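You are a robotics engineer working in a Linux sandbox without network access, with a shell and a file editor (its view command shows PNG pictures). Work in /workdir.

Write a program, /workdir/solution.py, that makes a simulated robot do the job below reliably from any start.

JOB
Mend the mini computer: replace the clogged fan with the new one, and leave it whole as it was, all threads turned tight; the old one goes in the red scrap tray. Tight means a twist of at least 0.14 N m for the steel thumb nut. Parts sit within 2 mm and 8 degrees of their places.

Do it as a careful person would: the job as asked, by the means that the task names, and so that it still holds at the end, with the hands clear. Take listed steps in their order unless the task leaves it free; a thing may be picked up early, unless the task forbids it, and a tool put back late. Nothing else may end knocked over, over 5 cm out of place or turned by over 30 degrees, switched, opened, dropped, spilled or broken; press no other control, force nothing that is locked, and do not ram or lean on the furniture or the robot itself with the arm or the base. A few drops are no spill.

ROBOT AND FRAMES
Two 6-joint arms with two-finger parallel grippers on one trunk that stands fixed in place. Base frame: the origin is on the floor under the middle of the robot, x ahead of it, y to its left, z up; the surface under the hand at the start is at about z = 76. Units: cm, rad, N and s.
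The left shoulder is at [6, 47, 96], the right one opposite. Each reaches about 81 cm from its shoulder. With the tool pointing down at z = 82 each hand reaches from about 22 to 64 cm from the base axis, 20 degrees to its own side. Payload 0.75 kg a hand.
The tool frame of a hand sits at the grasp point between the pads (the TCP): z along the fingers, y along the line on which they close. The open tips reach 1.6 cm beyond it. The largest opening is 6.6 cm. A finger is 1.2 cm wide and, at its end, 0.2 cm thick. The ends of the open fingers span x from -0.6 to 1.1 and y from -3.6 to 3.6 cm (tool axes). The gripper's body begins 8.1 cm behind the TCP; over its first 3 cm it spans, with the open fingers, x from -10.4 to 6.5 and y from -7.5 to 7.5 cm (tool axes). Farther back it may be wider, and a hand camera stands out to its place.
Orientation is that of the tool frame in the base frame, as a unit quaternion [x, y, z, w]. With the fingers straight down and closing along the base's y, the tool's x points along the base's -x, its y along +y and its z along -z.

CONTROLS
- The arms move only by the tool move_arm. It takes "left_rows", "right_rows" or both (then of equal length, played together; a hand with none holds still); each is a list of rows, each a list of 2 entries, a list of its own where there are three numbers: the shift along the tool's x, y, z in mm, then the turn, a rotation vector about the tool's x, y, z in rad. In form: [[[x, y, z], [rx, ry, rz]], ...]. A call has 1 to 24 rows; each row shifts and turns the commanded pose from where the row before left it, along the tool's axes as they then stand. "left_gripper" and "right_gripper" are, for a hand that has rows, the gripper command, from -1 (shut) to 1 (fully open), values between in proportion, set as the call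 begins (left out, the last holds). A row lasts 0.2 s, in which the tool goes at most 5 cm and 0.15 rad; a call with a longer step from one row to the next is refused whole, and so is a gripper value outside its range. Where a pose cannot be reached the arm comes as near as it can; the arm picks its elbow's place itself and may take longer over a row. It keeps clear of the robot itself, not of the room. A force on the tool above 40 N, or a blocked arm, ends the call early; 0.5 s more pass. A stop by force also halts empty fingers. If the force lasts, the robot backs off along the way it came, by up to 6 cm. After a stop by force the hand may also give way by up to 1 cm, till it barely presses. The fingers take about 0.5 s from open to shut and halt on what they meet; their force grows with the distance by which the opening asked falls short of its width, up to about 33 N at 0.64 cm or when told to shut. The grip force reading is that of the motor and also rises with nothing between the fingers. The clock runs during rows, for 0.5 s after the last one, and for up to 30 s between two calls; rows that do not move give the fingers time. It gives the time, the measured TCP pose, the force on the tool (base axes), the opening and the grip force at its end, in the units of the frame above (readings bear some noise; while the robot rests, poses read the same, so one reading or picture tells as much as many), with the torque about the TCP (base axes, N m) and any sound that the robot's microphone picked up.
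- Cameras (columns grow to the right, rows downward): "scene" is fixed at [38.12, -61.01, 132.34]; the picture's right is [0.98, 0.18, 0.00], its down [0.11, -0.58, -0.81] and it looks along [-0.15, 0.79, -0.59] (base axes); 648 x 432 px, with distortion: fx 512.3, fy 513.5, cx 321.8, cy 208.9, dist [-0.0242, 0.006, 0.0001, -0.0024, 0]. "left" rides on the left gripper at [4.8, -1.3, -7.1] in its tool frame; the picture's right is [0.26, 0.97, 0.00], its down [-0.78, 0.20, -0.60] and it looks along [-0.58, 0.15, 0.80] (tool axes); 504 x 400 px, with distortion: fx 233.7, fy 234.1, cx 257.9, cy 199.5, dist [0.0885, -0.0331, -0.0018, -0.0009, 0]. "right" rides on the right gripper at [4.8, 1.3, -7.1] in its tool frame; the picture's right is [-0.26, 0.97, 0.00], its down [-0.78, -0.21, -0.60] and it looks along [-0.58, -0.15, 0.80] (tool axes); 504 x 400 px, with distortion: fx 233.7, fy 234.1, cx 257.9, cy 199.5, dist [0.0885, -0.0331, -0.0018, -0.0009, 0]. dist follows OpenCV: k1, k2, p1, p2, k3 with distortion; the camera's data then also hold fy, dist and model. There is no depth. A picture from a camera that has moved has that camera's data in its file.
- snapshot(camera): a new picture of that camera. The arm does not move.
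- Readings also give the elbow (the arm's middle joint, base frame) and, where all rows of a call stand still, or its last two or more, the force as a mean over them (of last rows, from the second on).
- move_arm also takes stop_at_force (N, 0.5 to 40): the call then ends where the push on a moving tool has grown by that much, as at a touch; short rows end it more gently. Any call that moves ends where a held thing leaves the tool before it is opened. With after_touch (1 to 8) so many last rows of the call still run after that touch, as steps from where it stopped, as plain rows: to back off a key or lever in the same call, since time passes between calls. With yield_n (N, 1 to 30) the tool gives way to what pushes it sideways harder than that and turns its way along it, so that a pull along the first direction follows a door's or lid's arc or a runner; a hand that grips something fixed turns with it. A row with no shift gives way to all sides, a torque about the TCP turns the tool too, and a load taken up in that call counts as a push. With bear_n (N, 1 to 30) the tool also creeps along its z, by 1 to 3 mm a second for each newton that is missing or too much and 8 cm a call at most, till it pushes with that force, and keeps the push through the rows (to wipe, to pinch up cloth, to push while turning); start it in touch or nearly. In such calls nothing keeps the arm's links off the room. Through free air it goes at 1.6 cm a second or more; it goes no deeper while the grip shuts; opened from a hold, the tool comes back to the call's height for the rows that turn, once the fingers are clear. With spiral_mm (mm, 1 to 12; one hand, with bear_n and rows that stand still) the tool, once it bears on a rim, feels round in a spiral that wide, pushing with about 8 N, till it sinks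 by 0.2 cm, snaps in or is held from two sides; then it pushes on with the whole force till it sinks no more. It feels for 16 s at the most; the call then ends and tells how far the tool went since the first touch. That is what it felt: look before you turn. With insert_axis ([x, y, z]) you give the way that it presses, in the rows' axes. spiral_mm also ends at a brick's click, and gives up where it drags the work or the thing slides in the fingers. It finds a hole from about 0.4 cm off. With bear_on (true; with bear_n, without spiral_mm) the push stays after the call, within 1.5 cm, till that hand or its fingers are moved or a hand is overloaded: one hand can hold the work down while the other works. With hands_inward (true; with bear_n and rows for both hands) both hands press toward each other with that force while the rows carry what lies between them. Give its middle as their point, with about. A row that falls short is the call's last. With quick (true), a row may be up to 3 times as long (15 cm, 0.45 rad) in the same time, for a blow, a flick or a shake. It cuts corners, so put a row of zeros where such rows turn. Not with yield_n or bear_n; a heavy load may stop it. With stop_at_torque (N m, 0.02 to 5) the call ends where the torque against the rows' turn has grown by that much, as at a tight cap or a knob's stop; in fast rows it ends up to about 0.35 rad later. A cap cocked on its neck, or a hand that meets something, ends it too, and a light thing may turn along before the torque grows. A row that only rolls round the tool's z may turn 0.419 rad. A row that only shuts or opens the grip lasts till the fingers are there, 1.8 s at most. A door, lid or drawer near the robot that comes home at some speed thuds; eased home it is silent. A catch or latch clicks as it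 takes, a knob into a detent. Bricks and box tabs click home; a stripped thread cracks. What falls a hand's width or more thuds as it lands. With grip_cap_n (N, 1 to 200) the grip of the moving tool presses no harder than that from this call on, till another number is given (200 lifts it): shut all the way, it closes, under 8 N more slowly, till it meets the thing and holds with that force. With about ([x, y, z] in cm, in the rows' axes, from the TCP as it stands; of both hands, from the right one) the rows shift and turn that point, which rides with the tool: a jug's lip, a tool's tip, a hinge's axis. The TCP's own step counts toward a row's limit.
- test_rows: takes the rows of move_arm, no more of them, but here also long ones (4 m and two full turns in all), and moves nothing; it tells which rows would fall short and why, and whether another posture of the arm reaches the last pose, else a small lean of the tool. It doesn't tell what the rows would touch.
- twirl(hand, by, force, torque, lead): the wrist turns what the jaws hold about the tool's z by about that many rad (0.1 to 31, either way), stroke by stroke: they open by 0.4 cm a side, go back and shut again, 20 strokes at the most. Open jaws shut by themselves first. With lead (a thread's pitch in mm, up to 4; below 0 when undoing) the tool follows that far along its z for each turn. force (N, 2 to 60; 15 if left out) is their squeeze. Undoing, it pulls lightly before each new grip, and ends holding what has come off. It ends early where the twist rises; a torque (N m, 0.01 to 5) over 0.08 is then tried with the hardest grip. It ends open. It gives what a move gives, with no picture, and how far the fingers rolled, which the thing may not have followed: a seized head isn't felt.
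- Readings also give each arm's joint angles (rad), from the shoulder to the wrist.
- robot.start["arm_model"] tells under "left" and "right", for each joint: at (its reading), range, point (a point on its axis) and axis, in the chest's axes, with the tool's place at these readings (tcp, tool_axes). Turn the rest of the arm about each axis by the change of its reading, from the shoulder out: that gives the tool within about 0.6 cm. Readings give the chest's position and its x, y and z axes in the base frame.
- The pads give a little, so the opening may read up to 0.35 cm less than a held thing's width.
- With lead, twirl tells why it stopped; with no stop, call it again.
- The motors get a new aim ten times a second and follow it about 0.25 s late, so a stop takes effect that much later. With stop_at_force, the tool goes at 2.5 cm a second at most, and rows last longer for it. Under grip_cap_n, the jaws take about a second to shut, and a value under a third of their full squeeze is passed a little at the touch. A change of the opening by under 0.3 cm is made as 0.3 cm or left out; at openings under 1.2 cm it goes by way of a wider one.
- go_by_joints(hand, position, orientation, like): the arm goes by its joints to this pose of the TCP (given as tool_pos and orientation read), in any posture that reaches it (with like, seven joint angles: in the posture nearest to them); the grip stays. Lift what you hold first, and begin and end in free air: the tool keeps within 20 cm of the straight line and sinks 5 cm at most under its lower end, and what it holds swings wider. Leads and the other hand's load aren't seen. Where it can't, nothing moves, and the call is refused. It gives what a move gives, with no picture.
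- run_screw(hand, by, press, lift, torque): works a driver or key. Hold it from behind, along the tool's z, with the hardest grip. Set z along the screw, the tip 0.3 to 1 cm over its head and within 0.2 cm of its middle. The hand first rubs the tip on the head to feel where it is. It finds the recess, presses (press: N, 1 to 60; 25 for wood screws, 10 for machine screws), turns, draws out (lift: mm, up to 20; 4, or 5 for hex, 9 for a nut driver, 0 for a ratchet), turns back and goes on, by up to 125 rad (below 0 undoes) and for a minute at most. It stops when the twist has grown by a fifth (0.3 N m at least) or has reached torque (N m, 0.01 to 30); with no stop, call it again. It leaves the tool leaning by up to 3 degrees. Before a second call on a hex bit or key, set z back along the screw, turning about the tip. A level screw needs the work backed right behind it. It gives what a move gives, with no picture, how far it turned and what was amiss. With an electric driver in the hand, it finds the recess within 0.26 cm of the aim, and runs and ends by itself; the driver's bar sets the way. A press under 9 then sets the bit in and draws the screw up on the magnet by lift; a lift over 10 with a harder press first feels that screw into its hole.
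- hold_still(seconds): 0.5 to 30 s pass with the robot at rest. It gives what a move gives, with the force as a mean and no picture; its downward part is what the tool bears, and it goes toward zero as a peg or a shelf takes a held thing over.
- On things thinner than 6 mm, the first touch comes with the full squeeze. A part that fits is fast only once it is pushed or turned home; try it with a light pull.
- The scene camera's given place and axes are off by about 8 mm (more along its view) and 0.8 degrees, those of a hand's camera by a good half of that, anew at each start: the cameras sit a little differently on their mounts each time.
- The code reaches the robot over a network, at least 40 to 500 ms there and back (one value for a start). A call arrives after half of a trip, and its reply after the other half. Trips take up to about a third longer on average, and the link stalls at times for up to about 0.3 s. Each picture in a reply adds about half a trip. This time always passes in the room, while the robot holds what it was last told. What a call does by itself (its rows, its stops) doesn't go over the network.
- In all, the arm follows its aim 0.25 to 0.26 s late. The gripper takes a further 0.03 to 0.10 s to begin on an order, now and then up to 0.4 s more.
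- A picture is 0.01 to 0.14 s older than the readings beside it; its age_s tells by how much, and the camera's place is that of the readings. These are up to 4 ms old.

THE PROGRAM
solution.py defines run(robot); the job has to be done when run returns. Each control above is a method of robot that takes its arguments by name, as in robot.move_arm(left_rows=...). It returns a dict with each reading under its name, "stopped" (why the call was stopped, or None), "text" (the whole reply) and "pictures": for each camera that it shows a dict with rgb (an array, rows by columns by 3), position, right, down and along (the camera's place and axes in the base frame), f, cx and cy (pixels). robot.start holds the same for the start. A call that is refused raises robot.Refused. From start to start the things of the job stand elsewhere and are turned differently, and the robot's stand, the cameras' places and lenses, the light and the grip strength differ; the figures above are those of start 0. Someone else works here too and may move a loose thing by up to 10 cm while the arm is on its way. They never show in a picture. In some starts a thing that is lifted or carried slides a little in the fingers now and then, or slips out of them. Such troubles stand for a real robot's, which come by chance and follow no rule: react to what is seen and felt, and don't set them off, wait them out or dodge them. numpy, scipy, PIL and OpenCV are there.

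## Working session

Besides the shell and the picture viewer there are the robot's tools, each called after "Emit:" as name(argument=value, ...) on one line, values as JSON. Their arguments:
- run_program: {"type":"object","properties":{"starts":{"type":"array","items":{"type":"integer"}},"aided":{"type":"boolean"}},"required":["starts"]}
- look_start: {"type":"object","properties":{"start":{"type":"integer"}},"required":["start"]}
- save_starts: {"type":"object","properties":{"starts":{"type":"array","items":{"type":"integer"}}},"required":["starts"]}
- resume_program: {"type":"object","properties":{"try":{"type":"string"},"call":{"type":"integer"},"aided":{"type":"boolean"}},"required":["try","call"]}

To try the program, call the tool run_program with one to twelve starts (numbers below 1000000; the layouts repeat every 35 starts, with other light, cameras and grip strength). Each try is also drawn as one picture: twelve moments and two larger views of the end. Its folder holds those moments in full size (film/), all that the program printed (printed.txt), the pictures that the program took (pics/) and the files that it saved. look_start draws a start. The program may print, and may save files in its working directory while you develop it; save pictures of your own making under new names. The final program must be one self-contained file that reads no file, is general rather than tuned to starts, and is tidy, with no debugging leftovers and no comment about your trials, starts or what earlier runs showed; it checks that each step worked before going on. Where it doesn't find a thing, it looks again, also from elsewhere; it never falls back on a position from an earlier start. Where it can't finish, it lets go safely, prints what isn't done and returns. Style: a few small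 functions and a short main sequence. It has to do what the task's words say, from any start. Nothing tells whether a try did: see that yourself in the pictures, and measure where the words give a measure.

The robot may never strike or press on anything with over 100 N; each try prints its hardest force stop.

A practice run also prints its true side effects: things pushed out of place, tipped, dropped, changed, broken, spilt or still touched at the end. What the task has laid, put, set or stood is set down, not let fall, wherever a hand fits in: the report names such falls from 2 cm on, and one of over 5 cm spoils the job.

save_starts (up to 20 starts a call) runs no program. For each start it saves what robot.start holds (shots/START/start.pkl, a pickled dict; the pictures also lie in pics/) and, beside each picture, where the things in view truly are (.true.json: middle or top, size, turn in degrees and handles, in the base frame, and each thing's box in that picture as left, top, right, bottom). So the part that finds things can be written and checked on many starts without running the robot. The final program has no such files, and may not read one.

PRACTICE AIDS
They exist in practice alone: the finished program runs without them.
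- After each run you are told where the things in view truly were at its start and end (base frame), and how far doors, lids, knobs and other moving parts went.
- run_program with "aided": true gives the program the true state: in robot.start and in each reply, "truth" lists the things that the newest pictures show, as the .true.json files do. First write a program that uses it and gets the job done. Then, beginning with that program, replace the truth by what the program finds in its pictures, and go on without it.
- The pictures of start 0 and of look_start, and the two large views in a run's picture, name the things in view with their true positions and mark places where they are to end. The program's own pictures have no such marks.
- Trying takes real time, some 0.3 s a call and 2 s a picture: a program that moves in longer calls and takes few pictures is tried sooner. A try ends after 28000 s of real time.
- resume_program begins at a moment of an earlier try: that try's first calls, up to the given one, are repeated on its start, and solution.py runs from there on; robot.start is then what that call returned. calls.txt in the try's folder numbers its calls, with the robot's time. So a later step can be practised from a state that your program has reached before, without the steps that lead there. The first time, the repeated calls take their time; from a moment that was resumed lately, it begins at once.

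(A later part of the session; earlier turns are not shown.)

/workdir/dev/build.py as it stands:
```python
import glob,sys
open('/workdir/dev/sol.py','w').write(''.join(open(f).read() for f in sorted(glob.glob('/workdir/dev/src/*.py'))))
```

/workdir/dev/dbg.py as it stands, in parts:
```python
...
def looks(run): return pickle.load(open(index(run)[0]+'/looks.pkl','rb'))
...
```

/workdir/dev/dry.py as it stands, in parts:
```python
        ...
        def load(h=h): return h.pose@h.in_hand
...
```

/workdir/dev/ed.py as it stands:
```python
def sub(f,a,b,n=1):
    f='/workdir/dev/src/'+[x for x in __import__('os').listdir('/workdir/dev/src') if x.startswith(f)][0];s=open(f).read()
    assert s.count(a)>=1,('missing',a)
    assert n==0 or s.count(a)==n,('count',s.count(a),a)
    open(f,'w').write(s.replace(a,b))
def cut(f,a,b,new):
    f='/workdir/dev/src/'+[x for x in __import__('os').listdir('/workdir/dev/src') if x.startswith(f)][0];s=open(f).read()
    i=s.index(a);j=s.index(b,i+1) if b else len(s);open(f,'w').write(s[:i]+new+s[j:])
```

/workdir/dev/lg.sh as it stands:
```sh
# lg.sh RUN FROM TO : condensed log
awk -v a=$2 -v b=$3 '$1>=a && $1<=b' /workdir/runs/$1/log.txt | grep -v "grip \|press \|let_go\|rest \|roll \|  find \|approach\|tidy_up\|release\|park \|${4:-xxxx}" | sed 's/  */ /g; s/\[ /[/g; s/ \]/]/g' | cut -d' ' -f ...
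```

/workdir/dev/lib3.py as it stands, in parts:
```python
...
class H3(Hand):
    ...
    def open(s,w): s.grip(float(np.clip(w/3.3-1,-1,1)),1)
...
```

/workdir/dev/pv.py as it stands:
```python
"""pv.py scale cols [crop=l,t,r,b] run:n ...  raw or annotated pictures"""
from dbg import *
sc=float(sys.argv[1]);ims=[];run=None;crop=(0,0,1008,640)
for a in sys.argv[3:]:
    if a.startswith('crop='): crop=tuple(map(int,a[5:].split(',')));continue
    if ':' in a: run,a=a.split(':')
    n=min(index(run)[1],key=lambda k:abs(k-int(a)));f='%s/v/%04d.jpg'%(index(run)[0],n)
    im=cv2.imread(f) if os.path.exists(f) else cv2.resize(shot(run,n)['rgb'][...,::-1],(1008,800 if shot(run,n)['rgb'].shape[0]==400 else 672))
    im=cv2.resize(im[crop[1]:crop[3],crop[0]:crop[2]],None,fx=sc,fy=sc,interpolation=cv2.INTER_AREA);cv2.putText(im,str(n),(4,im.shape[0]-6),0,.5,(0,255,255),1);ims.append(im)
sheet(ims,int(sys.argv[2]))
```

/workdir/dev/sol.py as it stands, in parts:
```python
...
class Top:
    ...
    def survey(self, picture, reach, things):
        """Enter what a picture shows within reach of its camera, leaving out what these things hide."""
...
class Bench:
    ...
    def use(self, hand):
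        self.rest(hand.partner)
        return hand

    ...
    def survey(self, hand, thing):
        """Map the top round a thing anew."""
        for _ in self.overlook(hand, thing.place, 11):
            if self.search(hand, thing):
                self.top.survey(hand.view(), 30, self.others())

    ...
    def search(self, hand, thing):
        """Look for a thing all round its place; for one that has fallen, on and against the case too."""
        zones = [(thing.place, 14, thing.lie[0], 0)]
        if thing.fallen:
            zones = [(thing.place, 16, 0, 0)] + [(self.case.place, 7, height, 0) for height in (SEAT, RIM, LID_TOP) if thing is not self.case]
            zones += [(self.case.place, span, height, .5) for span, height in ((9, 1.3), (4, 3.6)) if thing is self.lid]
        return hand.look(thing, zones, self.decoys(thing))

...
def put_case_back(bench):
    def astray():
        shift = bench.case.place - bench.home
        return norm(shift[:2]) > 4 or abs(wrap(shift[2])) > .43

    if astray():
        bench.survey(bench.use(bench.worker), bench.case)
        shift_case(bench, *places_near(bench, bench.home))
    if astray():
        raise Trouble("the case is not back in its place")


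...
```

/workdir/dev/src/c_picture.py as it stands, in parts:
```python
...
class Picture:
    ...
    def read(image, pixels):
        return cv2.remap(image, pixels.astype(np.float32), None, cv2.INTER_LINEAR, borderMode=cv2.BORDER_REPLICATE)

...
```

Emit:
run_program(starts=[57,58,59,61,63,64,66,68,69,70,71,72], aided=true)

```text
start 57: the program ran to its end; ended at 1215 s after 718 calls; force stops 0; side effects: none; picture: runs/060_start57/film.png
truly, at the start (base frame, cm): mini computer case middle [34.2, 7.7, 78.1], turned -93.0 degrees; vented lid middle [34.2, 7.7, 78.9], turned -93.0 degrees; new fan middle [46.0, 8.0, 76.5], turned 74.0 degrees; steel thumb nut middle [34.5, 12.5, 80.0], turned -93.0 degrees; steel thumb nut middle [34.0, 3.0, 80.0], turned -93.0 degrees; clogged fan middle [34.2, 7.7, 77.9], turned -93.0 degrees; red scrap tray top [37.4, -7.1, 76.4], turned -91.0 degrees; red scrap tray middle [37.4, -7.1, 77.1], turned -91.0 degrees; empty white reel middle [48.5, -4.5, 77.2], turned -70.0 degrees; mug middle [58.0, -12.0, 80.7], turned -120.0 degrees; kitchen scale tare button middle [57.4, 2.5, 77.9], slid to -0.0 (shut 0.0, open 0.2); soldering iron middle [61.1, 39.5, 79.9], turned -90.0 degrees; water bottle middle [72.0, -13.0, 86.6], turned -70.0 degrees; kitchen scale middle [66.0, 8.0, 76.9], turned -90.0 degrees; soldering iron rest middle [61.0, 41.0, 78.3], turned -90.0 degrees; green practice board middle [54.5, 51.5, 77.4], turned -90.0 degrees
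truly, at the end (base frame, cm): mini computer case middle [34.5, 7.9, 78.1], turned -96.0 degrees; vented lid middle [34.4, 7.9, 78.9], turned -96.0 degrees; new fan middle [34.5, 7.9, 77.9], turned -96.0 degrees; steel thumb nut middle [35.0, 12.7, 80.0], turned -28.0 degrees; steel thumb nut middle [33.9, 3.2, 80.0], turned -115.0 degrees; clogged fan middle [37.5, -7.0, 76.9], turned 89.0 degrees; red scrap tray top [37.5, -7.2, 76.4], turned -91.0 degrees; red scrap tray middle [37.5, -7.2, 77.1], turned -91.0 degrees; empty white reel middle [48.5, -4.5, 77.2], turned -70.0 degrees; mug middle [58.0, -12.0, 80.7], turned -120.0 degrees
truly, parts that move: kitchen scale tare button slides from 0 (shut) to 2 (open) mm: -0 at the start, -0 to -0 on the way, -0 at the end; top desk drawer slides from 0 (shut) to 360 (open) mm: 0 at the start, 0 to 0 on the way, 0 at the end; soldering switch slides from 0 (shut) to 12 (open) mm: 0 at the start, 0 to 0 on the way, 0 at the end; middle desk drawer slides from 0 (shut) to 360 (open) mm: 0 at the start, 0 to 0 on the way, 0 at the end
calls 718 t 1215.0 cpu 86 0:0 1:54 2:160 3:271 4:297 5:355 6:392 7:435 8:571 9:687 10:716

start 58: the program ran to its end; ended at 1389 s after 796 calls; force stops 0; side effects: none; picture: runs/060_start58/film.png
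truly, at the start (base frame, cm): mini computer case middle [34.5, -2.3, 78.1], turned -103.0 degrees; vented lid middle [34.5, -2.3, 78.9], turned -103.0 degrees; new fan middle [37.9, 11.5, 76.5], turned -145.0 degrees; steel thumb nut middle [35.6, 2.4, 80.0], turned -103.0 degrees; steel thumb nut middle [33.4, -7.0, 80.0], turned -103.0 degrees; clogged fan middle [34.5, -2.3, 77.9], turned -103.0 degrees; red scrap tray top [47.0, -0.3, 76.4], turned 161.0 degrees; empty white reel middle [48.5, -14.5, 77.2], turned -70.0 degrees; red scrap tray middle [47.0, -0.3, 77.1], turned 161.0 degrees; mug middle [58.0, -22.0, 80.7], turned -120.0 degrees; kitchen scale tare button middle [57.4, -7.5, 77.9], slid to -0.0 (shut 0.0, open 0.2); lid middle [72.0, -23.0, 97.0], turned -70.0 degrees
truly, at the end (base frame, cm): mini computer case middle [34.3, -1.7, 78.1], turned -106.0 degrees; vented lid middle [34.3, -1.8, 78.9], turned -106.0 degrees; new fan middle [34.3, -1.7, 77.9], turned -16.0 degrees; steel thumb nut middle [35.6, 2.9, 80.0], turned -155.0 degrees; steel thumb nut middle [33.0, -6.3, 80.0], turned -92.0 degrees; clogged fan middle [47.0, -0.6, 76.9], turned 176.0 degrees; red scrap tray top [47.0, -0.3, 76.4], turned 161.0 degrees; empty white reel middle [48.5, -14.5, 77.2], turned -70.0 degrees; mug middle [58.0, -22.0, 80.7], turned -120.0 degrees; red scrap tray middle [47.0, -0.3, 77.1], turned 161.0 degrees; kitchen scale tare button middle [57.4, -7.5, 77.9], slid to -0.0 (shut 0.0, open 0.2)
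truly, parts that move: kitchen scale tare button slides from 0 (shut) to 2 (open) mm: -0 at the start, -0 to -0 on the way, -0 at the end; top desk drawer slides from 0 (shut) to 360 (open) mm: 0 at the start, 0 to 0 on the way, 0 at the end; soldering switch slides from 0 (shut) to 12 (open) mm: 0 at the start, 0 to 0 on the way, 0 at the end; spray head slides from 0 (shut) to 5 (open) mm: -0 at the start, -0 to -0 on the way, -0 at the end; middle desk drawer slides from 0 (shut) to 360 (open) mm: 0 at the start, 0 to 0 on the way, 0 at the end
calls 796 t 1389.1 cpu 103 0:0 1:54 2:185 3:297 4:323 5:391 6:433 7:469 8:609 9:765 10:795

start 59: the program ran to its end; ended at 1250 s after 727 calls; force stops 0; side effects: none; picture: runs/060_start59/film.png
truly, at the start (base frame, cm): mini computer case middle [35.5, 5.6, 78.1], turned -97.0 degrees; vented lid middle [35.5, 5.6, 78.9], turned -97.0 degrees; new fan middle [46.8, -6.8, 76.5], turned 77.0 degrees; steel thumb nut middle [36.1, 10.4, 80.0], turned -97.0 degrees; steel thumb nut middle [35.0, 0.8, 80.0], turned -97.0 degrees; clogged fan middle [35.5, 5.6, 77.9], turned -97.0 degrees; red scrap tray top [35.5, -12.3, 76.4], turned -25.0 degrees; red scrap tray middle [35.5, -12.3, 77.1], turned -25.0 degrees; soldering iron middle [61.1, 19.5, 79.9], turned -90.0 degrees; green practice board middle [54.5, 31.5, 77.4], turned -90.0 degrees; steel board holder middle [54.5, 31.5, 76.7], turned -90.0 degrees; soldering iron rest middle [61.0, 21.0, 78.3], turned -90.0 degrees; empty white reel middle [48.5, -24.5, 77.2], turned -70.0 degrees; kitchen scale tare button middle [57.4, -17.5, 77.9], slid to -0.0 (shut 0.0, open 0.2)
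truly, at the end (base frame, cm): mini computer case middle [37.8, 4.3, 78.1], turned -118.0 degrees; vented lid middle [37.8, 4.3, 78.9], turned -117.0 degrees; new fan middle [37.8, 4.3, 77.9], turned -118.0 degrees; steel thumb nut middle [40.1, 8.6, 80.0], turned -57.0 degrees; steel thumb nut middle [35.6, 0.1, 80.0], turned -111.0 degrees; clogged fan middle [35.6, -12.4, 76.9], turned -130.0 degrees; red scrap tray top [35.5, -12.3, 76.4], turned -25.0 degrees; red scrap tray middle [35.5, -12.3, 77.1], turned -25.0 degrees; empty white reel middle [48.5, -24.5, 77.2], turned -70.0 degrees; mug middle [58.0, -32.0, 80.7], turned -120.0 degrees; kitchen scale tare button middle [57.4, -17.5, 77.9], slid to -0.0 (shut 0.0, open 0.2); top desk drawer middle [43.5, -16.9, 61.8], slid to 0.0 (shut 0.0, open 36.0)
truly, parts that move: kitchen scale tare button slides from 0 (shut) to 2 (open) mm: -0 at the start, -0 to -0 on the way, -0 at the end; top desk drawer slides from 0 (shut) to 360 (open) mm: 0 at the start, 0 to 0 on the way, 0 at the end; spray head slides from 0 (shut) to 5 (open) mm: -0 at the start, -0 to -0 on the way, -0 at the end
calls 727 t 1249.8 cpu 84 0:0 1:50 2:154 3:257 4:287 5:334 6:401 7:433 8:570 9:726 10:726

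start 61: the program ran to its end; ended at 1421 s after 1032 calls; force stops 0; side effects: none; picture: runs/060_start61/film.png
truly, at the start (base frame, cm): mini computer case middle [37.8, 13.3, 78.1], turned -123.0 degrees; vented lid middle [37.8, 13.3, 78.9], turned -123.0 degrees; new fan middle [42.4, -5.5, 76.5], turned 20.0 degrees; steel thumb nut middle [40.5, 17.3, 80.0], turned -123.0 degrees; steel thumb nut middle [35.2, 9.3, 80.0], turned -123.0 degrees; clogged fan middle [37.8, 13.3, 77.9], turned -123.0 degrees; red scrap tray top [35.5, -19.5, 76.4], turned -98.0 degrees; red scrap tray middle [35.5, -19.5, 77.1], turned -98.0 degrees; empty white reel middle [48.5, -14.5, 77.2], turned -70.0 degrees; kitchen scale tare button middle [57.4, -7.5, 77.9], slid to -0.0 (shut 0.0, open 0.2); mug middle [58.0, -22.0, 80.7], turned -120.0 degrees; soldering iron middle [61.1, 29.4, 79.9], turned -90.0 degrees
truly, at the end (base frame, cm): mini computer case middle [37.2, 14.4, 78.1], turned -129.0 degrees; vented lid middle [37.2, 14.4, 78.9], turned -129.0 degrees; new fan middle [37.2, 14.4, 77.9], turned 51.0 degrees; steel thumb nut middle [40.2, 18.1, 80.0], turned -158.0 degrees; steel thumb nut middle [34.2, 10.6, 80.0], turned -146.0 degrees; clogged fan middle [35.7, -19.4, 76.9], turned -83.0 degrees; red scrap tray top [35.5, -19.5, 76.4], turned -98.0 degrees; red scrap tray middle [35.5, -19.5, 77.1], turned -98.0 degrees; empty white reel middle [48.5, -14.5, 77.2], turned -70.0 degrees; mug middle [58.0, -22.0, 80.7], turned -120.0 degrees; kitchen scale tare button middle [57.4, -7.5, 77.9], slid to -0.0 (shut 0.0, open 0.2)
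truly, parts that move: kitchen scale tare button slides from 0 (shut) to 2 (open) mm: -0 at the start, -0 to -0 on the way, -0 at the end; top desk drawer slides from 0 (shut) to 360 (open) mm: 0 at the start, 0 to 0 on the way, 0 at the end; spray head slides from 0 (shut) to 5 (open) mm: -0 at the start, -0 to -0 on the way, -0 at the end; middle desk drawer slides from 0 (shut) to 360 (open) mm: 0 at the start, 0 to 0 on the way, 0 at the end
calls 1032 t 1421.1 cpu 90 0:0 1:73 2:230 3:357 4:395 5:485 6:552 7:595 8:870 9:1030 10:1030

start 63: the program ran to its end; ended at 1323 s after 845 calls; force stops 0; side effects: none; picture: runs/060_start63/film.png
truly, at the start (base frame, cm): mini computer case middle [43.7, -5.9, 78.1], turned -141.0 degrees; vented lid middle [43.7, -5.9, 78.9], turned -141.0 degrees; new fan middle [50.0, -17.2, 76.5], turned 158.0 degrees; steel thumb nut middle [47.4, -2.9, 80.0], turned -141.0 degrees; steel thumb nut middle [40.0, -9.0, 80.0], turned -141.0 degrees; clogged fan middle [43.7, -5.9, 77.9], turned -141.0 degrees; red scrap tray top [30.6, -17.1, 76.4], turned -162.0 degrees; red scrap tray middle [30.6, -17.1, 77.1], turned -162.0 degrees; empty white reel middle [38.2, -30.4, 77.2], turned -115.0 degrees; mug middle [39.6, -42.4, 80.7], turned -165.0 degrees; kitchen scale tare button middle [49.4, -31.7, 77.9], slid to -0.0 (shut 0.0, open 0.2)
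truly, at the end (base frame, cm): mini computer case middle [42.9, -5.4, 78.1], turned -155.0 degrees; vented lid middle [42.9, -5.4, 78.9], turned -156.0 degrees; new fan middle [42.9, -5.4, 77.9], turned 115.0 degrees; steel thumb nut middle [47.2, -3.4, 80.0], turned -129.0 degrees; steel thumb nut middle [38.5, -7.4, 80.0], turned -157.0 degrees; clogged fan middle [30.7, -17.1, 76.9], turned 18.0 degrees; red scrap tray top [30.6, -17.1, 76.4], turned -162.0 degrees; empty white reel middle [38.2, -30.4, 77.2], turned -115.0 degrees; mug middle [39.6, -42.4, 80.7], turned -165.0 degrees; red scrap tray middle [30.6, -17.1, 77.1], turned -162.0 degrees; kitchen scale tare button middle [49.4, -31.7, 77.9], slid to -0.0 (shut 0.0, open 0.2); water bottle middle [48.8, -53.0, 86.6], turned -115.0 degrees; kitchen scale middle [59.4, -33.9, 76.9], turned -135.0 degrees
truly, parts that move: kitchen scale tare button slides from 0 (shut) to 2 (open) mm: -0 at the start, -0 to -0 on the way, -0 at the end; top desk drawer slides from 0 (shut) to 360 (open) mm: 0 at the start, 0 to 0 on the way, 0 at the end; middle desk drawer slides from 0 (shut) to 360 (open) mm: 0 at the start, 0 to 0 on the way, 0 at the end
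423 put on lid: stopped in row 5 (right hand): the held thing left the tool; the commanded pose is now the measured one
calls 845 t 1323.2 cpu 107 0:0 1:54 2:191 3:295 4:326 5:372 6:410 7:537 8:696 9:810 10:843

start 64: the program ran to its end; ended at 1537 s after 895 calls; force stops 0; side effects: none; picture: runs/060_start64/film.png
truly, at the start (base frame, cm): mini computer case middle [43.6, 8.3, 78.1], turned -80.0 degrees; vented lid middle [43.6, 8.3, 78.9], turned -80.0 degrees; new fan middle [41.7, -2.7, 76.5], turned -22.0 degrees; steel thumb nut middle [42.7, 13.1, 80.0], turned -80.0 degrees; steel thumb nut middle [44.4, 3.6, 80.0], turned -80.0 degrees; clogged fan middle [43.6, 8.3, 77.9], turned -80.0 degrees; red scrap tray top [43.0, -12.5, 76.4], turned -96.0 degrees; red scrap tray middle [43.0, -12.5, 77.1], turned -96.0 degrees; empty white reel middle [58.5, -4.5, 77.2], turned -70.0 degrees; mug middle [68.0, -12.0, 80.7], turned -120.0 degrees; kitchen scale tare button middle [67.4, 2.5, 77.9], slid to -0.0 (shut 0.0, open 0.2)
truly, at the end (base frame, cm): mini computer case middle [45.0, 9.3, 78.1], turned -91.0 degrees; vented lid middle [45.1, 9.3, 78.9], turned -91.0 degrees; new fan middle [45.0, 9.3, 77.9], turned 179.0 degrees; steel thumb nut middle [45.1, 14.1, 80.0], turned 130.0 degrees; steel thumb nut middle [45.0, 4.5, 80.0], turned 45.0 degrees; clogged fan middle [43.1, -12.4, 76.9], turned -6.0 degrees; red scrap tray top [43.0, -12.5, 76.4], turned -96.0 degrees; red scrap tray middle [43.0, -12.5, 77.1], turned -96.0 degrees
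truly, parts that move: kitchen scale tare button slides from 0 (shut) to 2 (open) mm: -0 at the start, -0 to -0 on the way, -0 at the end; top desk drawer slides from 0 (shut) to 360 (open) mm: 0 at the start, 0 to 0 on the way, 0 at the end; middle desk drawer slides from 0 (shut) to 360 (open) mm: 0 at the start, 0 to 0 on the way, 0 at the end
177 take off nut: the fingers missed the nut
calls 895 t 1536.9 cpu 125 0:0 1:58 2:320 3:447 4:478 5:553 6:618 7:658 8:787 9:894 10:894

start 66: the program ran to its end; ended at 1259 s after 790 calls; force stops 0; side effects: none; picture: runs/060_start66/film.png
truly, at the start (base frame, cm): mini computer case middle [44.0, 7.2, 78.1], turned -63.0 degrees; vented lid middle [44.0, 7.2, 78.9], turned -63.0 degrees; new fan middle [45.4, -3.9, 76.5], turned -12.0 degrees; steel thumb nut middle [41.9, 11.4, 80.0], turned -63.0 degrees; steel thumb nut middle [46.2, 2.9, 80.0], turned -63.0 degrees; clogged fan middle [44.0, 7.2, 77.9], turned -63.0 degrees; red scrap tray top [40.5, -14.6, 76.4], turned -84.0 degrees; red scrap tray middle [40.5, -14.6, 77.1], turned -84.0 degrees; empty white reel middle [53.5, -9.5, 77.2], turned -70.0 degrees; mug middle [63.0, -17.0, 80.7], turned -120.0 degrees; kitchen scale tare button middle [62.4, -2.5, 77.9], slid to -0.0 (shut 0.0, open 0.2); soldering iron middle [66.1, 34.5, 79.9], turned -90.0 degrees; top desk drawer middle [48.5, -1.9, 61.8], slid to 0.0 (shut 0.0, open 36.0); soldering iron rest middle [66.0, 36.0, 78.3], turned -90.0 degrees; lid middle [77.0, -18.0, 97.0], turned -70.0 degrees
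truly, at the end (base frame, cm): mini computer case middle [44.3, 7.3, 78.1], turned -70.0 degrees; vented lid middle [44.3, 7.3, 78.9], turned -70.0 degrees; new fan middle [44.3, 7.3, 77.9], turned -160.0 degrees; steel thumb nut middle [42.7, 11.8, 80.0], turned -126.0 degrees; steel thumb nut middle [45.9, 2.8, 80.0], turned 16.0 degrees; clogged fan middle [40.4, -14.4, 76.9], turned 81.0 degrees; red scrap tray top [40.6, -14.5, 76.4], turned -84.0 degrees; red scrap tray middle [40.6, -14.5, 77.1], turned -84.0 degrees; empty white reel middle [53.5, -9.5, 77.2], turned -70.0 degrees; soldering iron middle [66.1, 34.5, 79.9], turned -90.0 degrees
truly, parts that move: kitchen scale tare button slides from 0 (shut) to 2 (open) mm: -0 at the start, -0 to -0 on the way, -0 at the end; top desk drawer slides from 0 (shut) to 360 (open) mm: 0 at the start, 0 to 0 on the way, 0 at the end; middle desk drawer slides from 0 (shut) to 360 (open) mm: 0 at the start, 0 to 0 on the way, 0 at the end; soldering switch slides from 0 (shut) to 12 (open) mm: 0 at the start, 0 to 0 on the way, 0 at the end
calls 790 t 1258.6 cpu 101 0:0 1:50 2:184 3:297 4:325 5:402 6:458 7:499 8:648 9:754 10:789

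start 68: the program ran to its end; ended at 1292 s after 892 calls; force stops 0; side effects: none; picture: runs/060_start68/film.png
truly, at the start (base frame, cm): mini computer case middle [43.5, 10.8, 78.1], turned -55.0 degrees; vented lid middle [43.5, 10.8, 78.9], turned -55.0 degrees; new fan middle [29.0, 9.9, 76.5], turned -89.0 degrees; steel thumb nut middle [40.8, 14.7, 80.0], turned -55.0 degrees; steel thumb nut middle [46.2, 6.8, 80.0], turned -55.0 degrees; red scrap tray top [36.8, -13.3, 76.4], turned -87.0 degrees; red scrap tray middle [36.8, -13.3, 77.1], turned -87.0 degrees; empty white reel middle [48.5, -4.5, 77.2], turned -70.0 degrees; mug middle [58.0, -12.0, 80.7], turned -120.0 degrees; kitchen scale tare button middle [57.4, 2.5, 77.9], slid to -0.0 (shut 0.0, open 0.2); soldering iron middle [61.1, 39.5, 79.9], turned -90.0 degrees; lid middle [72.0, -13.0, 97.0], turned -70.0 degrees; top desk drawer middle [43.5, 3.1, 61.8], slid to 0.0 (shut 0.0, open 36.0); water bottle middle [72.0, -13.0, 86.6], turned -70.0 degrees; soldering iron rest middle [61.0, 41.0, 78.3], turned -90.0 degrees; kitchen scale middle [66.0, 8.0, 76.9], turned -90.0 degrees
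truly, at the end (base frame, cm): mini computer case middle [44.2, 13.2, 78.1], turned -45.0 degrees; vented lid middle [44.2, 13.3, 78.9], turned -45.0 degrees; new fan middle [44.2, 13.2, 77.9], turned -45.0 degrees; steel thumb nut middle [40.8, 16.7, 80.0], turned -88.0 degrees; steel thumb nut middle [47.6, 9.8, 80.0], turned -9.0 degrees; clogged fan middle [36.7, -13.2, 76.9], turned 2.0 degrees; red scrap tray top [36.8, -13.3, 76.4], turned -88.0 degrees; red scrap tray middle [36.8, -13.3, 77.1], turned -88.0 degrees; steel board holder middle [54.5, 51.5, 76.7], turned -90.0 degrees; soldering iron rest middle [61.0, 41.0, 78.3], turned -90.0 degrees; empty white reel middle [48.5, -4.5, 77.2], turned -70.0 degrees; mug middle [58.0, -12.0, 80.7], turned -120.0 degrees
truly, parts that move: kitchen scale tare button slides from 0 (shut) to 2 (open) mm: -0 at the start, -0 to -0 on the way, -0 at the end; top desk drawer slides from 0 (shut) to 360 (open) mm: 0 at the start, 0 to 0 on the way, 0 at the end; soldering switch slides from 0 (shut) to 12 (open) mm: 0 at the start, 0 to 0 on the way, 0 at the end; middle desk drawer slides from 0 (shut) to 360 (open) mm: 0 at the start, 0 to 0 on the way, 0 at the end
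508 fit new fan: the new fan does not snap in
calls 892 t 1292.4 cpu 112 0:0 1:50 2:162 3:285 4:310 5:390 6:556 7:603 8:741 9:890 10:890

start 69: the program ran to its end; ended at 1149 s after 747 calls; force stops 0; side effects: none; picture: runs/060_start69/film.png
truly, at the start (base frame, cm): mini computer case middle [38.9, 6.9, 78.1], turned -103.0 degrees; vented lid middle [38.9, 6.9, 78.9], turned -103.0 degrees; new fan middle [28.7, 1.2, 76.5], turned 109.0 degrees; steel thumb nut middle [40.0, 11.5, 80.0], turned -103.0 degrees; steel thumb nut middle [37.8, 2.2, 80.0], turned -103.0 degrees; clogged fan middle [38.9, 6.9, 77.9], turned -103.0 degrees; red scrap tray top [35.4, -17.3, 76.4], turned 82.0 degrees; red scrap tray middle [35.4, -17.3, 77.1], turned 82.0 degrees; soldering iron middle [61.1, 29.5, 79.9], turned -90.0 degrees; empty white reel middle [48.5, -14.5, 77.2], turned -70.0 degrees; green practice board middle [54.5, 41.5, 77.4], turned -90.0 degrees; soldering iron rest middle [61.0, 31.0, 78.3], turned -90.0 degrees; steel board holder middle [54.5, 41.5, 76.7], turned -90.0 degrees; mug middle [58.0, -22.0, 80.7], turned -120.0 degrees; kitchen scale tare button middle [57.4, -7.5, 77.9], slid to -0.0 (shut 0.0, open 0.2); lid middle [72.0, -23.0, 97.0], turned -70.0 degrees
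truly, at the end (base frame, cm): mini computer case middle [36.3, 8.1, 78.1], turned -87.0 degrees; vented lid middle [36.3, 8.0, 78.9], turned -87.0 degrees; new fan middle [36.3, 8.1, 77.9], turned -87.0 degrees; steel thumb nut middle [36.1, 12.9, 80.0], turned -105.0 degrees; steel thumb nut middle [36.6, 3.3, 80.0], turned -154.0 degrees; clogged fan middle [35.6, -17.2, 76.9], turned -83.0 degrees; red scrap tray top [35.5, -17.3, 76.4], turned 82.0 degrees; red scrap tray middle [35.5, -17.3, 77.1], turned 82.0 degrees; empty white reel middle [48.5, -14.5, 77.2], turned -70.0 degrees; green practice board middle [54.5, 41.5, 77.4], turned -90.0 degrees; steel board holder middle [54.5, 41.5, 76.7], turned -90.0 degrees; mug middle [58.0, -22.0, 80.7], turned -120.0 degrees
truly, parts that move: kitchen scale tare button slides from 0 (shut) to 2 (open) mm: -0 at the start, -0 to -0 on the way, -0 at the end; top desk drawer slides from 0 (shut) to 360 (open) mm: 0 at the start, 0 to 0 on the way, 0 at the end; middle desk drawer slides from 0 (shut) to 360 (open) mm: 0 at the start, 0 to 0 on the way, 0 at the end; soldering switch slides from 0 (shut) to 12 (open) mm: 0 at the start, 0 to 0 on the way, 0 at the end
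calls 747 t 1149.2 cpu 88 0:0 1:54 2:168 3:284 4:310 5:386 6:422 7:474 8:624 9:746 10:746

start 70: the program ran to its end; ended at 1511 s after 854 calls; force stops 0; side effects: none; picture: runs/060_start70/film.png
truly, at the start (base frame, cm): mini computer case middle [44.2, 10.9, 78.1], turned -102.0 degrees; vented lid middle [44.2, 10.9, 78.9], turned -102.0 degrees; new fan middle [34.3, 5.3, 76.5], turned 152.0 degrees; steel thumb nut middle [45.2, 15.5, 80.0], turned -102.0 degrees; steel thumb nut middle [43.2, 6.2, 80.0], turned -102.0 degrees; clogged fan middle [44.2, 10.9, 77.9], turned -102.0 degrees; red scrap tray top [39.0, -14.7, 76.4], turned -72.0 degrees; red scrap tray middle [39.0, -14.7, 77.1], turned -72.0 degrees; empty white reel middle [53.5, -9.5, 77.2], turned -70.0 degrees; mug middle [63.0, -17.0, 80.7], turned -120.0 degrees; kitchen scale tare button middle [62.4, -2.5, 77.9], slid to -0.0 (shut 0.0, open 0.2); lid middle [77.0, -18.0, 97.0], turned -70.0 degrees
truly, at the end (base frame, cm): mini computer case middle [42.9, 11.9, 78.1], turned -99.0 degrees; vented lid middle [42.9, 11.9, 78.9], turned -99.0 degrees; new fan middle [42.9, 11.9, 77.9], turned -9.0 degrees; steel thumb nut middle [43.6, 16.6, 80.0], turned -34.0 degrees; steel thumb nut middle [42.2, 7.1, 80.0], turned -129.0 degrees; clogged fan middle [39.1, -14.5, 76.9], turned 93.0 degrees; red scrap tray top [39.0, -14.7, 76.4], turned -72.0 degrees; red scrap tray middle [39.0, -14.7, 77.1], turned -72.0 degrees; empty white reel middle [53.5, -9.5, 77.2], turned -70.0 degrees; steel board holder middle [59.5, 46.5, 76.7], turned -90.0 degrees
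truly, parts that move: kitchen scale tare button slides from 0 (shut) to 2 (open) mm: -0 at the start, -0 to -0 on the way, -0 at the end; top desk drawer slides from 0 (shut) to 360 (open) mm: 0 at the start, 0 to 0 on the way, 0 at the end; middle desk drawer slides from 0 (shut) to 360 (open) mm: 0 at the start, 0 to 0 on the way, 0 at the end
calls 854 t 1510.8 cpu 102 0:0 1:50 2:166 3:286 4:317 5:400 6:438 7:502 8:659 9:853 10:853

start 71: the program ran to its end; ended at 1405 s after 950 calls; force stops 0; side effects: none; picture: runs/060_start71/film.png
truly, at the start (base frame, cm): mini computer case middle [44.2, 12.5, 78.1], turned -12.0 degrees; vented lid middle [44.2, 12.5, 78.9], turned -12.0 degrees; new fan middle [42.9, 2.7, 76.5], turned -175.0 degrees; steel thumb nut middle [39.5, 13.5, 80.0], turned -12.0 degrees; steel thumb nut middle [48.9, 11.5, 80.0], turned -12.0 degrees; red scrap tray top [35.0, -19.0, 76.4], turned -85.0 degrees; red scrap tray middle [35.0, -19.0, 77.1], turned -85.0 degrees; soldering iron middle [61.1, 29.4, 79.9], turned -90.0 degrees; empty white reel middle [48.5, -14.5, 77.2], turned -70.0 degrees; green practice board middle [54.5, 41.5, 77.4], turned -90.0 degrees; steel board holder middle [54.5, 41.5, 76.7], turned -90.0 degrees; soldering iron rest middle [61.0, 31.0, 78.3], turned -90.0 degrees; kitchen scale tare button middle [57.4, -7.5, 77.9], slid to -0.0 (shut 0.0, open 0.2); mug middle [58.0, -22.0, 80.7], turned -120.0 degrees
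truly, at the end (base frame, cm): mini computer case middle [41.6, 10.3, 78.1], turned -9.0 degrees; vented lid middle [41.6, 10.4, 78.9], turned -9.0 degrees; new fan middle [41.6, 10.3, 77.9], turned -98.0 degrees; steel thumb nut middle [36.9, 11.0, 80.0], turned -2.0 degrees; steel thumb nut middle [46.3, 9.6, 80.0], turned 28.0 degrees; clogged fan middle [35.1, -18.8, 76.9], turned 96.0 degrees; red scrap tray top [35.1, -19.0, 76.4], turned -85.0 degrees; red scrap tray middle [35.1, -19.0, 77.1], turned -85.0 degrees; empty white reel middle [48.5, -14.5, 77.2], turned -70.0 degrees; green practice board middle [54.5, 41.5, 77.4], turned -90.0 degrees; steel board holder middle [54.5, 41.5, 76.7], turned -90.0 degrees; mug middle [58.0, -22.0, 80.7], turned -120.0 degrees; soldering iron middle [61.1, 29.4, 79.9], turned -90.0 degrees; soldering iron rest middle [61.0, 31.0, 78.3], turned -90.0 degrees
truly, parts that move: kitchen scale tare button slides from 0 (shut) to 2 (open) mm: -0 at the start, -0 to -0 on the way, -0 at the end; top desk drawer slides from 0 (shut) to 360 (open) mm: 0 at the start, 0 to 0 on the way, 0 at the end; soldering switch slides from 0 (shut) to 12 (open) mm: 0 at the start, 0 to 0 on the way, 0 at the end; spray head slides from 0 (shut) to 5 (open) mm: -0 at the start, -0 to -0 on the way, -0 at the end
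calls 950 t 1405.0 cpu 112 0:0 1:50 2:176 3:298 4:321 5:417 6:528 7:591 8:791 9:948 10:948

start 72: the program ran to its end; ended at 1291 s after 774 calls; force stops 0; side effects: none; picture: runs/060_start72/film.png
truly, at the start (base frame, cm): mini computer case middle [39.5, 15.7, 78.1], turned -61.0 degrees; vented lid middle [39.5, 15.7, 78.9], turned -61.0 degrees; new fan middle [44.5, -1.5, 76.5], turned -24.0 degrees; steel thumb nut middle [37.2, 19.9, 80.0], turned -61.0 degrees; steel thumb nut middle [41.9, 11.5, 80.0], turned -61.0 degrees; clogged fan middle [39.5, 15.7, 77.9], turned -61.0 degrees; red scrap tray top [41.7, -17.9, 76.4], turned -78.0 degrees; red scrap tray middle [41.7, -17.9, 77.1], turned -78.0 degrees; green practice board middle [59.5, 46.5, 77.4], turned -90.0 degrees; steel board holder middle [59.5, 46.5, 76.7], turned -90.0 degrees; soldering iron middle [66.1, 34.5, 79.9], turned -90.0 degrees; empty white reel middle [53.5, -9.5, 77.2], turned -70.0 degrees; soldering iron rest middle [66.0, 36.0, 78.3], turned -90.0 degrees; kitchen scale tare button middle [62.4, -2.5, 77.9], slid to -0.0 (shut 0.0, open 0.2); mug middle [63.0, -17.0, 80.7], turned -120.0 degrees; white battery charger middle [72.0, 51.5, 77.7], turned -88.0 degrees
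truly, at the end (base frame, cm): mini computer case middle [41.9, 16.5, 78.1], turned -54.0 degrees; vented lid middle [42.0, 16.5, 78.9], turned -54.0 degrees; new fan middle [41.9, 16.5, 77.9], turned -144.0 degrees; steel thumb nut middle [39.1, 20.4, 80.0], turned -79.0 degrees; steel thumb nut middle [44.7, 12.6, 80.0], turned -11.0 degrees; clogged fan middle [41.8, -17.7, 76.9], turned 87.0 degrees; red scrap tray top [41.8, -17.9, 76.4], turned -78.0 degrees; red scrap tray middle [41.8, -17.9, 77.1], turned -78.0 degrees; empty white reel middle [53.5, -9.5, 77.2], turned -70.0 degrees; mug middle [63.0, -17.0, 80.7], turned -120.0 degrees
truly, parts that move: kitchen scale tare button slides from 0 (shut) to 2 (open) mm: -0 at the start, -0 to -0 on the way, -0 at the end; top desk drawer slides from 0 (shut) to 360 (open) mm: 0 at the start, 0 to 0 on the way, 0 at the end; middle desk drawer slides from 0 (shut) to 360 (open) mm: 0 at the start, 0 to 0 on the way, 0 at the end
calls 774 t 1291.4 cpu 93 0:0 1:50 2:158 3:285 4:334 5:414 6:481 7:526 8:657 9:772 10:772
```

```bash
cd /workdir/dev; cat > chk.py <<'E'
import sys,glob,pickle,re,numpy as np
for d in sorted(glob.glob('/workdir/runs/%s_*'%sys.argv[1])):
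    L=open(d+'/log.txt').read().split('\n');out=[]
    for k in (7,8):
        a=[i for i,l in enumerate(L) if 'STEP %d '%k in l];b=[i for i,l in enumerate(L) if 'STEP %d '%(k+1) in l]
        if a and b:
            r=[l for l in L[a[0]:b[0]] if ' roll ' in l];n=sum('turn_nut' in l for l in L[a[0]:b[0]])
            out.append('%s/%d'%(re.search(r'tw (\S+)',r[-1])[1],n) if r else '-')
    T=pickle.load(open(d+'/looks.pkl','rb'))[-1][5]
    print(d.split('/')[-1],out,[(t['name'][:3],t['tilt']) for t in T if t['name'] in('steel thumb nut','vented lid','new fan') and 'tilt' in t and t['tilt']>2])
E
python chk.py 060; sh lg.sh 060_start64 140 200 "look .* True s 0.[789]" 130; sh lg.sh 060_start68 400 556 "look .* True s 0.[56789]" 130;  grep "press" ../runs/060_start68/log.txt | awk '$1>420 && $1<556' | awk '{printf "%s:%s/%s/%s ",$1,$5,$7,$9}'
```

```text
060_start57 ['-0.140/10', '-0.020/8'] []
060_start58 ['-0.180/10', '-0.150/8'] []
060_start59 ['-0.080/10', '-0.150/10'] []
060_start61 ['-0.180/14', '-0.120/10'] []
060_start63 ['-0.070/8', '-0.030/8'] []
060_start64 ['-0.220/8', '-0.120/8'] []
060_start66 ['-0.110/10', '-0.170/8'] []
060_start68 ['-0.160/10', '-0.200/8'] []
060_start69 ['-0.180/12', '-0.130/8'] []
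060_start70 ['-0.190/10', '-0.100/16'] []
060_start71 ['-0.140/12', '-0.120/14'] []
060_start72 ['-0.110/10', '-0.170/8'] []
140 turn_nut nut 5.6 8 0.06
145 look left case True s 0.67 n 241 [43.54 7.7 -1.24] err [0.44 -0.1 0.] -1.1 tilt 0 tool [4.96 0.15 6.18]
147 look left case True s 0.67 n 237 [43.56 7.68 -1.24] err [0.46 -0.12 0.] -0.8 tilt 0 tool [4.99 0.18 5.88]
149 look left case True s 0.65 n 237 [43.57 7.66 -1.23] err [0.47 -0.14 0.] -0.6 tilt 0 tool [4.95 0.16 5.65]
153 turn_nut nut 5.6 8 0.06
158 look left case True s 0.66 n 242 [43.47 7.63 -1.22] err [0.37 -0.17 0.] -0.9 tilt 0 tool [4.85 0.08 5.54]
162 turn_nut nut 5.6 8 0.06
167 look left case True s 0.65 n 240 [43.45 7.63 -1.21] err [0.35 -0.17 0.] -0.6 tilt 0 tool [5. 0.05 5.88]
176 look left case True s 0.60 n 242 [43.47 7.7 -1.21] err [0.37 -0.1 0.] -0.4 tilt 0 tool [4.98 0.02 5.63]
177 PRINT take off nut: the fingers missed the nut
180 recover nut
181 find_nut left nut
184 look left nut False s 0.17 n 58 [45.24 3.04 2.33] [3.3 0. 0.] err [-4.46 0.24 3.3] -0.0 tilt 0 tool [10.48 -0.4 11.53]
187 look left nut True s 0.69 n 57 [50.21 2.36 2.33] [-0.03 0. -0.01] err [0.51 -0.44 -0.03] -0.0 tilt 0 tool [11.01 5.36 14.49]
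198 examine True tip 0.00 [49.96 2.36 0.] [0 0 0] err [0.26 -0.44 0.] -0.0 tilt 0 [0.65 0.31 0.4 0.44]
198 lift_free nut
198 drag_free nut
409 load left new fan s 0.90 n 52 [0.34 0.01 1.74] at [43.64 11.99 80.57] tilt 0.4 err [-0.16 0.39 -0.13] -0.4 tilt 1
430 load left new fan s 0.59 n 50 [0.53 -0. 1.58] at [43.6 12.23 77.53] tilt 5.6 err [-0.1 0.43 0.03] -0.2 tilt 0
448 load left new fan s 0.53 n 52 [0.3 0.01 1.71] at [43.27 11.8 77.62] tilt 8.6 err [-0.23 0.2 0.12] 0.3 tilt 6
470 load left new fan s 0.57 n 52 [0.5 0. 1.63] at [43.38 12.18 77.53] tilt 5.9 err [-0.02 0.48 0.03] 0.4 tilt 1
488 load left new fan s 0.47 n 50 [0.66 -0.01 1.4] at [43.57 12.17 77.72] tilt 5.1 err [0.07 0.57 0.12] 0.2 tilt 2
508 PRINT fit new fan: the new fan does not snap in
512 set_down left [48. 18. 0.52]
513 load left new fan s 0.80 n 50 [0.33 0.01 1.61] at [47.69 17.59 79.67] tilt 6.6 err [-0.31 0.39 0.07] -0.1 tilt 6
519 take_upright new fan
519 take left new fan [-0.38 0. 1.76]
533 load left new fan s 0.85 n 53 [0.37 0.01 1.89] at [43.18 12.13 80.67] tilt 0.4 err [-0.12 0.53 -0.13] -0.2 tilt 1
552 !! move_arm ['heard: snap'] None ['heard']
556 === STEP 6 put_on_lid
556 bring_case_near 
423:12/5.1/79.23 424:18/11.5/79.07 425:22/17.0/78.99 426:25/20.1/78.91 427:28/22.0/78.91 428:31/26.0/78.91 429:0/-1.5/79.11 440:12/12.5/79.23 441:18/15.7/79.23 442:22/20.3/79.23 443:25/19.7/79.23 444:28/20.5/79.23 445:31/25.9/79.22 446:34/32.3/79.22 447:0/0.5/79.36 462:12/7.8/79.13 463:18/17.8/79.13 464:22/20.5/79.13 465:25/21.4/79.13 466:28/24.0/79.05 467:31/25.4/79.06 468:34/27.3/79.06 469:0/0.0/79.13 480:12/10.8/79.47 481:18/16.1/79.47 482:22/20.8/79.23 483:25/21.0/79.23 484:28/24.7/79.23 485:31/25.9/79.15 486:34/29.2/79.07 487:0/0.3/79.15 502:12/11.6/79.18 503:18/16.2/79.10 504:22/18.4/79.06 505:25/20.2/79.06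 506:28/25.2/79.01 507:31/26.6/79.01 508:0/-2.1/79.02 516:0/-0.7/77.60 549:12/7.5/79.14 550:18/12.6/79.14 551:22/15.1/79.10 552:25/16.0/79.02 553:0/-0.9/79.14 554:0/0.7/79.14 
```

```bash
cd /workdir/dev; awk '$1>=58 && $1<=178' ../runs/060_start64/log.txt | grep "roll\|grip left 0\|turn_nut\|!!" | grep -v "roll left -0.0 \|turn_nut" | tr -s ' ' | cut -d' ' -f2,4,6- | cut -c1-60 | tr '\n' ';'; python - <<'E'
from dbg import *
for l in looks('060_start64'):
    if 100<l[0]<185:
        print(l[0],[(t.get('centre'),t.get('tilt')) for t in l[5] if 'nut' in t['name'] and 'centre' in t and t['centre'][1]<8],end='; ')
E
python pv.py 0.42 4 060_start64:149 060_start64:158 060_start64:167 060_start64:176
```

```text
68 grip 0 1.93;71 roll 0.0 False tw 0.010 F 0.5 q6 -0.16 z 81.10;76 roll -2.63 False tw 0.060 F 0.7 q6 -2.80 z 81.00;77 grip 0 1.92;79 !! [] stopped in row 3 (left hand): the torque grew by th;79 roll 5.6 True tw 0.090 F -0.2 q6 -2.65 z 81.00;82 roll 2.48 False tw -0.040 F -0.4 q6 -0.18 z 80.90;85 grip 0 1.91;87 roll 0.4 False tw -0.040 F 12.5 q6 0.22 z 81.28;90 roll -0.4 False tw 0.010 F -2.6 q6 -0.17 z 81.32;93 roll -2.63 False tw -0.010 F -0.3 q6 -2.80 z 81.21;94 grip 0 1.92;96 roll 5.6 False tw -0.060 F 2.7 q6 2.79 z 81.31;99 roll -2.97 False tw 0.000 F -0.3 q6 -0.16 z 81.08;102 roll -2.63 False tw 0.020 F 1.0 q6 -2.79 z 81.63;103 grip 0 1.93;105 roll 5.6 False tw -0.100 F 4.4 q6 2.80 z 81.63;108 roll -2.97 False tw -0.030 F 0.8 q6 -0.16 z 81.54;111 roll -2.63 False tw 0.040 F 0.2 q6 -2.79 z 81.02;112 grip 0 1.92;114 roll 5.6 False tw -0.060 F 5.3 q6 2.79 z 81.02;117 roll -2.87 False tw -0.010 F 0.6 q6 -0.07 z 81.29;128 roll -2.76 False tw -0.020 F -1.8 q6 -2.79 z 81.33;129 grip 0 1.9;131 roll 5.6 False tw -0.020 F 2.6 q6 2.79 z 81.51;134 roll -2.84 False tw 0.040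 F -0.9 q6 -0.04 z 81.78;137 roll -2.76 False tw 0.030 F -0.7 q6 -2.80 z 81.46;138 grip 0 1.94;140 roll 5.6 False tw -0.070 F 5.3 q6 2.80 z 81.46;143 roll -2.81 False tw 0.020 F -0.4 q6 -0.01 z 81.78;150 roll -2.81 False tw 0.000 F -1.8 q6 -2.80 z 81.28;151 grip 0 1.93;153 roll 5.6 False tw -0.050 F 6.5 q6 2.80 z 81.41;156 roll -2.79 False tw 0.040 F -1.6 q6 0.01 z 81.51;159 roll -2.81 False tw 0.000 F 0.0 q6 -2.80 z 81.54;160 grip 0 1.91;162 roll 5.6 False tw -0.040 F 5.4 q6 2.80 z 81.54;165 roll -2.78 False tw 0.020 F -1.8 q6 0.03 z 81.63;168 roll -2.82 False tw 0.050 F -1.1 q6 -2.80 z 81.74;169 grip 0 1.94;171 roll 5.6 False tw -0.060 F 1.1 q6 2.80 z 81.74;174 roll -2.77 False tw -0.020 F -1.1 q6 0.03 z 81.93;177 grip 0 0.36;101 [([44.4, 3.6, 80.1], 0)]; 110 [([44.4, 3.5, 80.1], 0)]; 119 [([44.6, 3.5, 80.2], 0)]; 121 [([44.6, 3.5, 80.2], 0)]; 123 [([44.6, 3.5, 80.2], 0)]; 125 [([44.6, 3.5, 80.2], 0)]; 127 [([44.6, 3.5, 80.2], 0)]; 136 [([44.7, 3.4, 80.3], 0)]; 145 [([44.8, 3.3, 80.4], 0)]; 147 [([44.8, 3.3, 80.4], 0)]; 149 [([44.8, 3.3, 80.4], 0)]; 158 [([44.8, 3.3, 80.4], 0)]; 167 [([44.8, 3.3, 80.5], 0)]; 176 [([49.7, 2.8, 76.6], 0)]; 184 [([49.7, 2.8, 76.6], 0)]; 
```

View /workdir/dev/o.png

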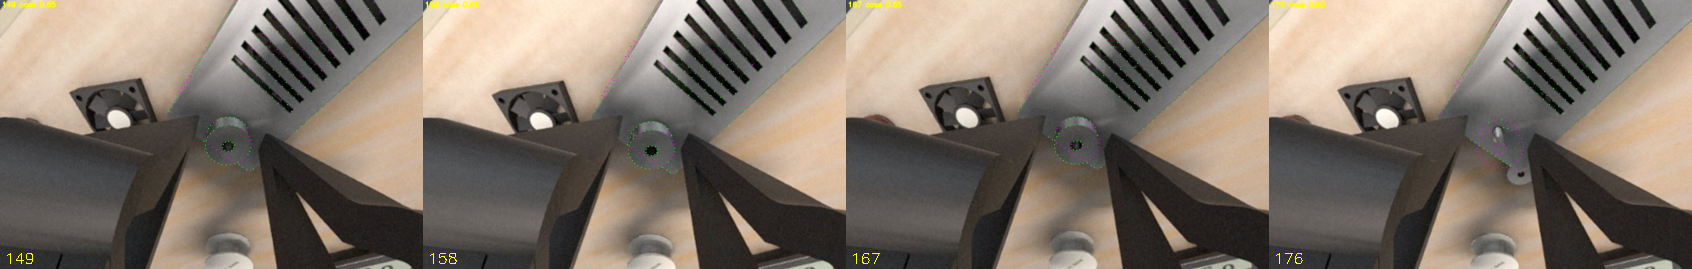

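```bash
cd /workdir/dev; cat > p61.py <<'E'
from ed import *
sub('h','''    if astray():
        bench.survey(bench.use(bench.worker), bench.case)
        shift_case''','''    bench.survey(bench.use(bench.worker), bench.case)
    if astray():
        shift_case''')
E
python p61.py; python build.py; grep -n "def put_case_back" -A12 sol.py
```

```text
1383:def put_case_back(bench):
1384-    def astray():
1385-        shift = bench.case.place - bench.home
1386-        return norm(shift[:2]) > 4 or abs(wrap(shift[2])) > .43
1387-
1388-    bench.survey(bench.use(bench.worker), bench.case)
1389-    if astray():
1390-        shift_case(bench, *places_near(bench, bench.home))
1391-    if astray():
1392-        raise Trouble("the case is not back in its place")
1393-
1394-
1395-def let_go(bench):
```

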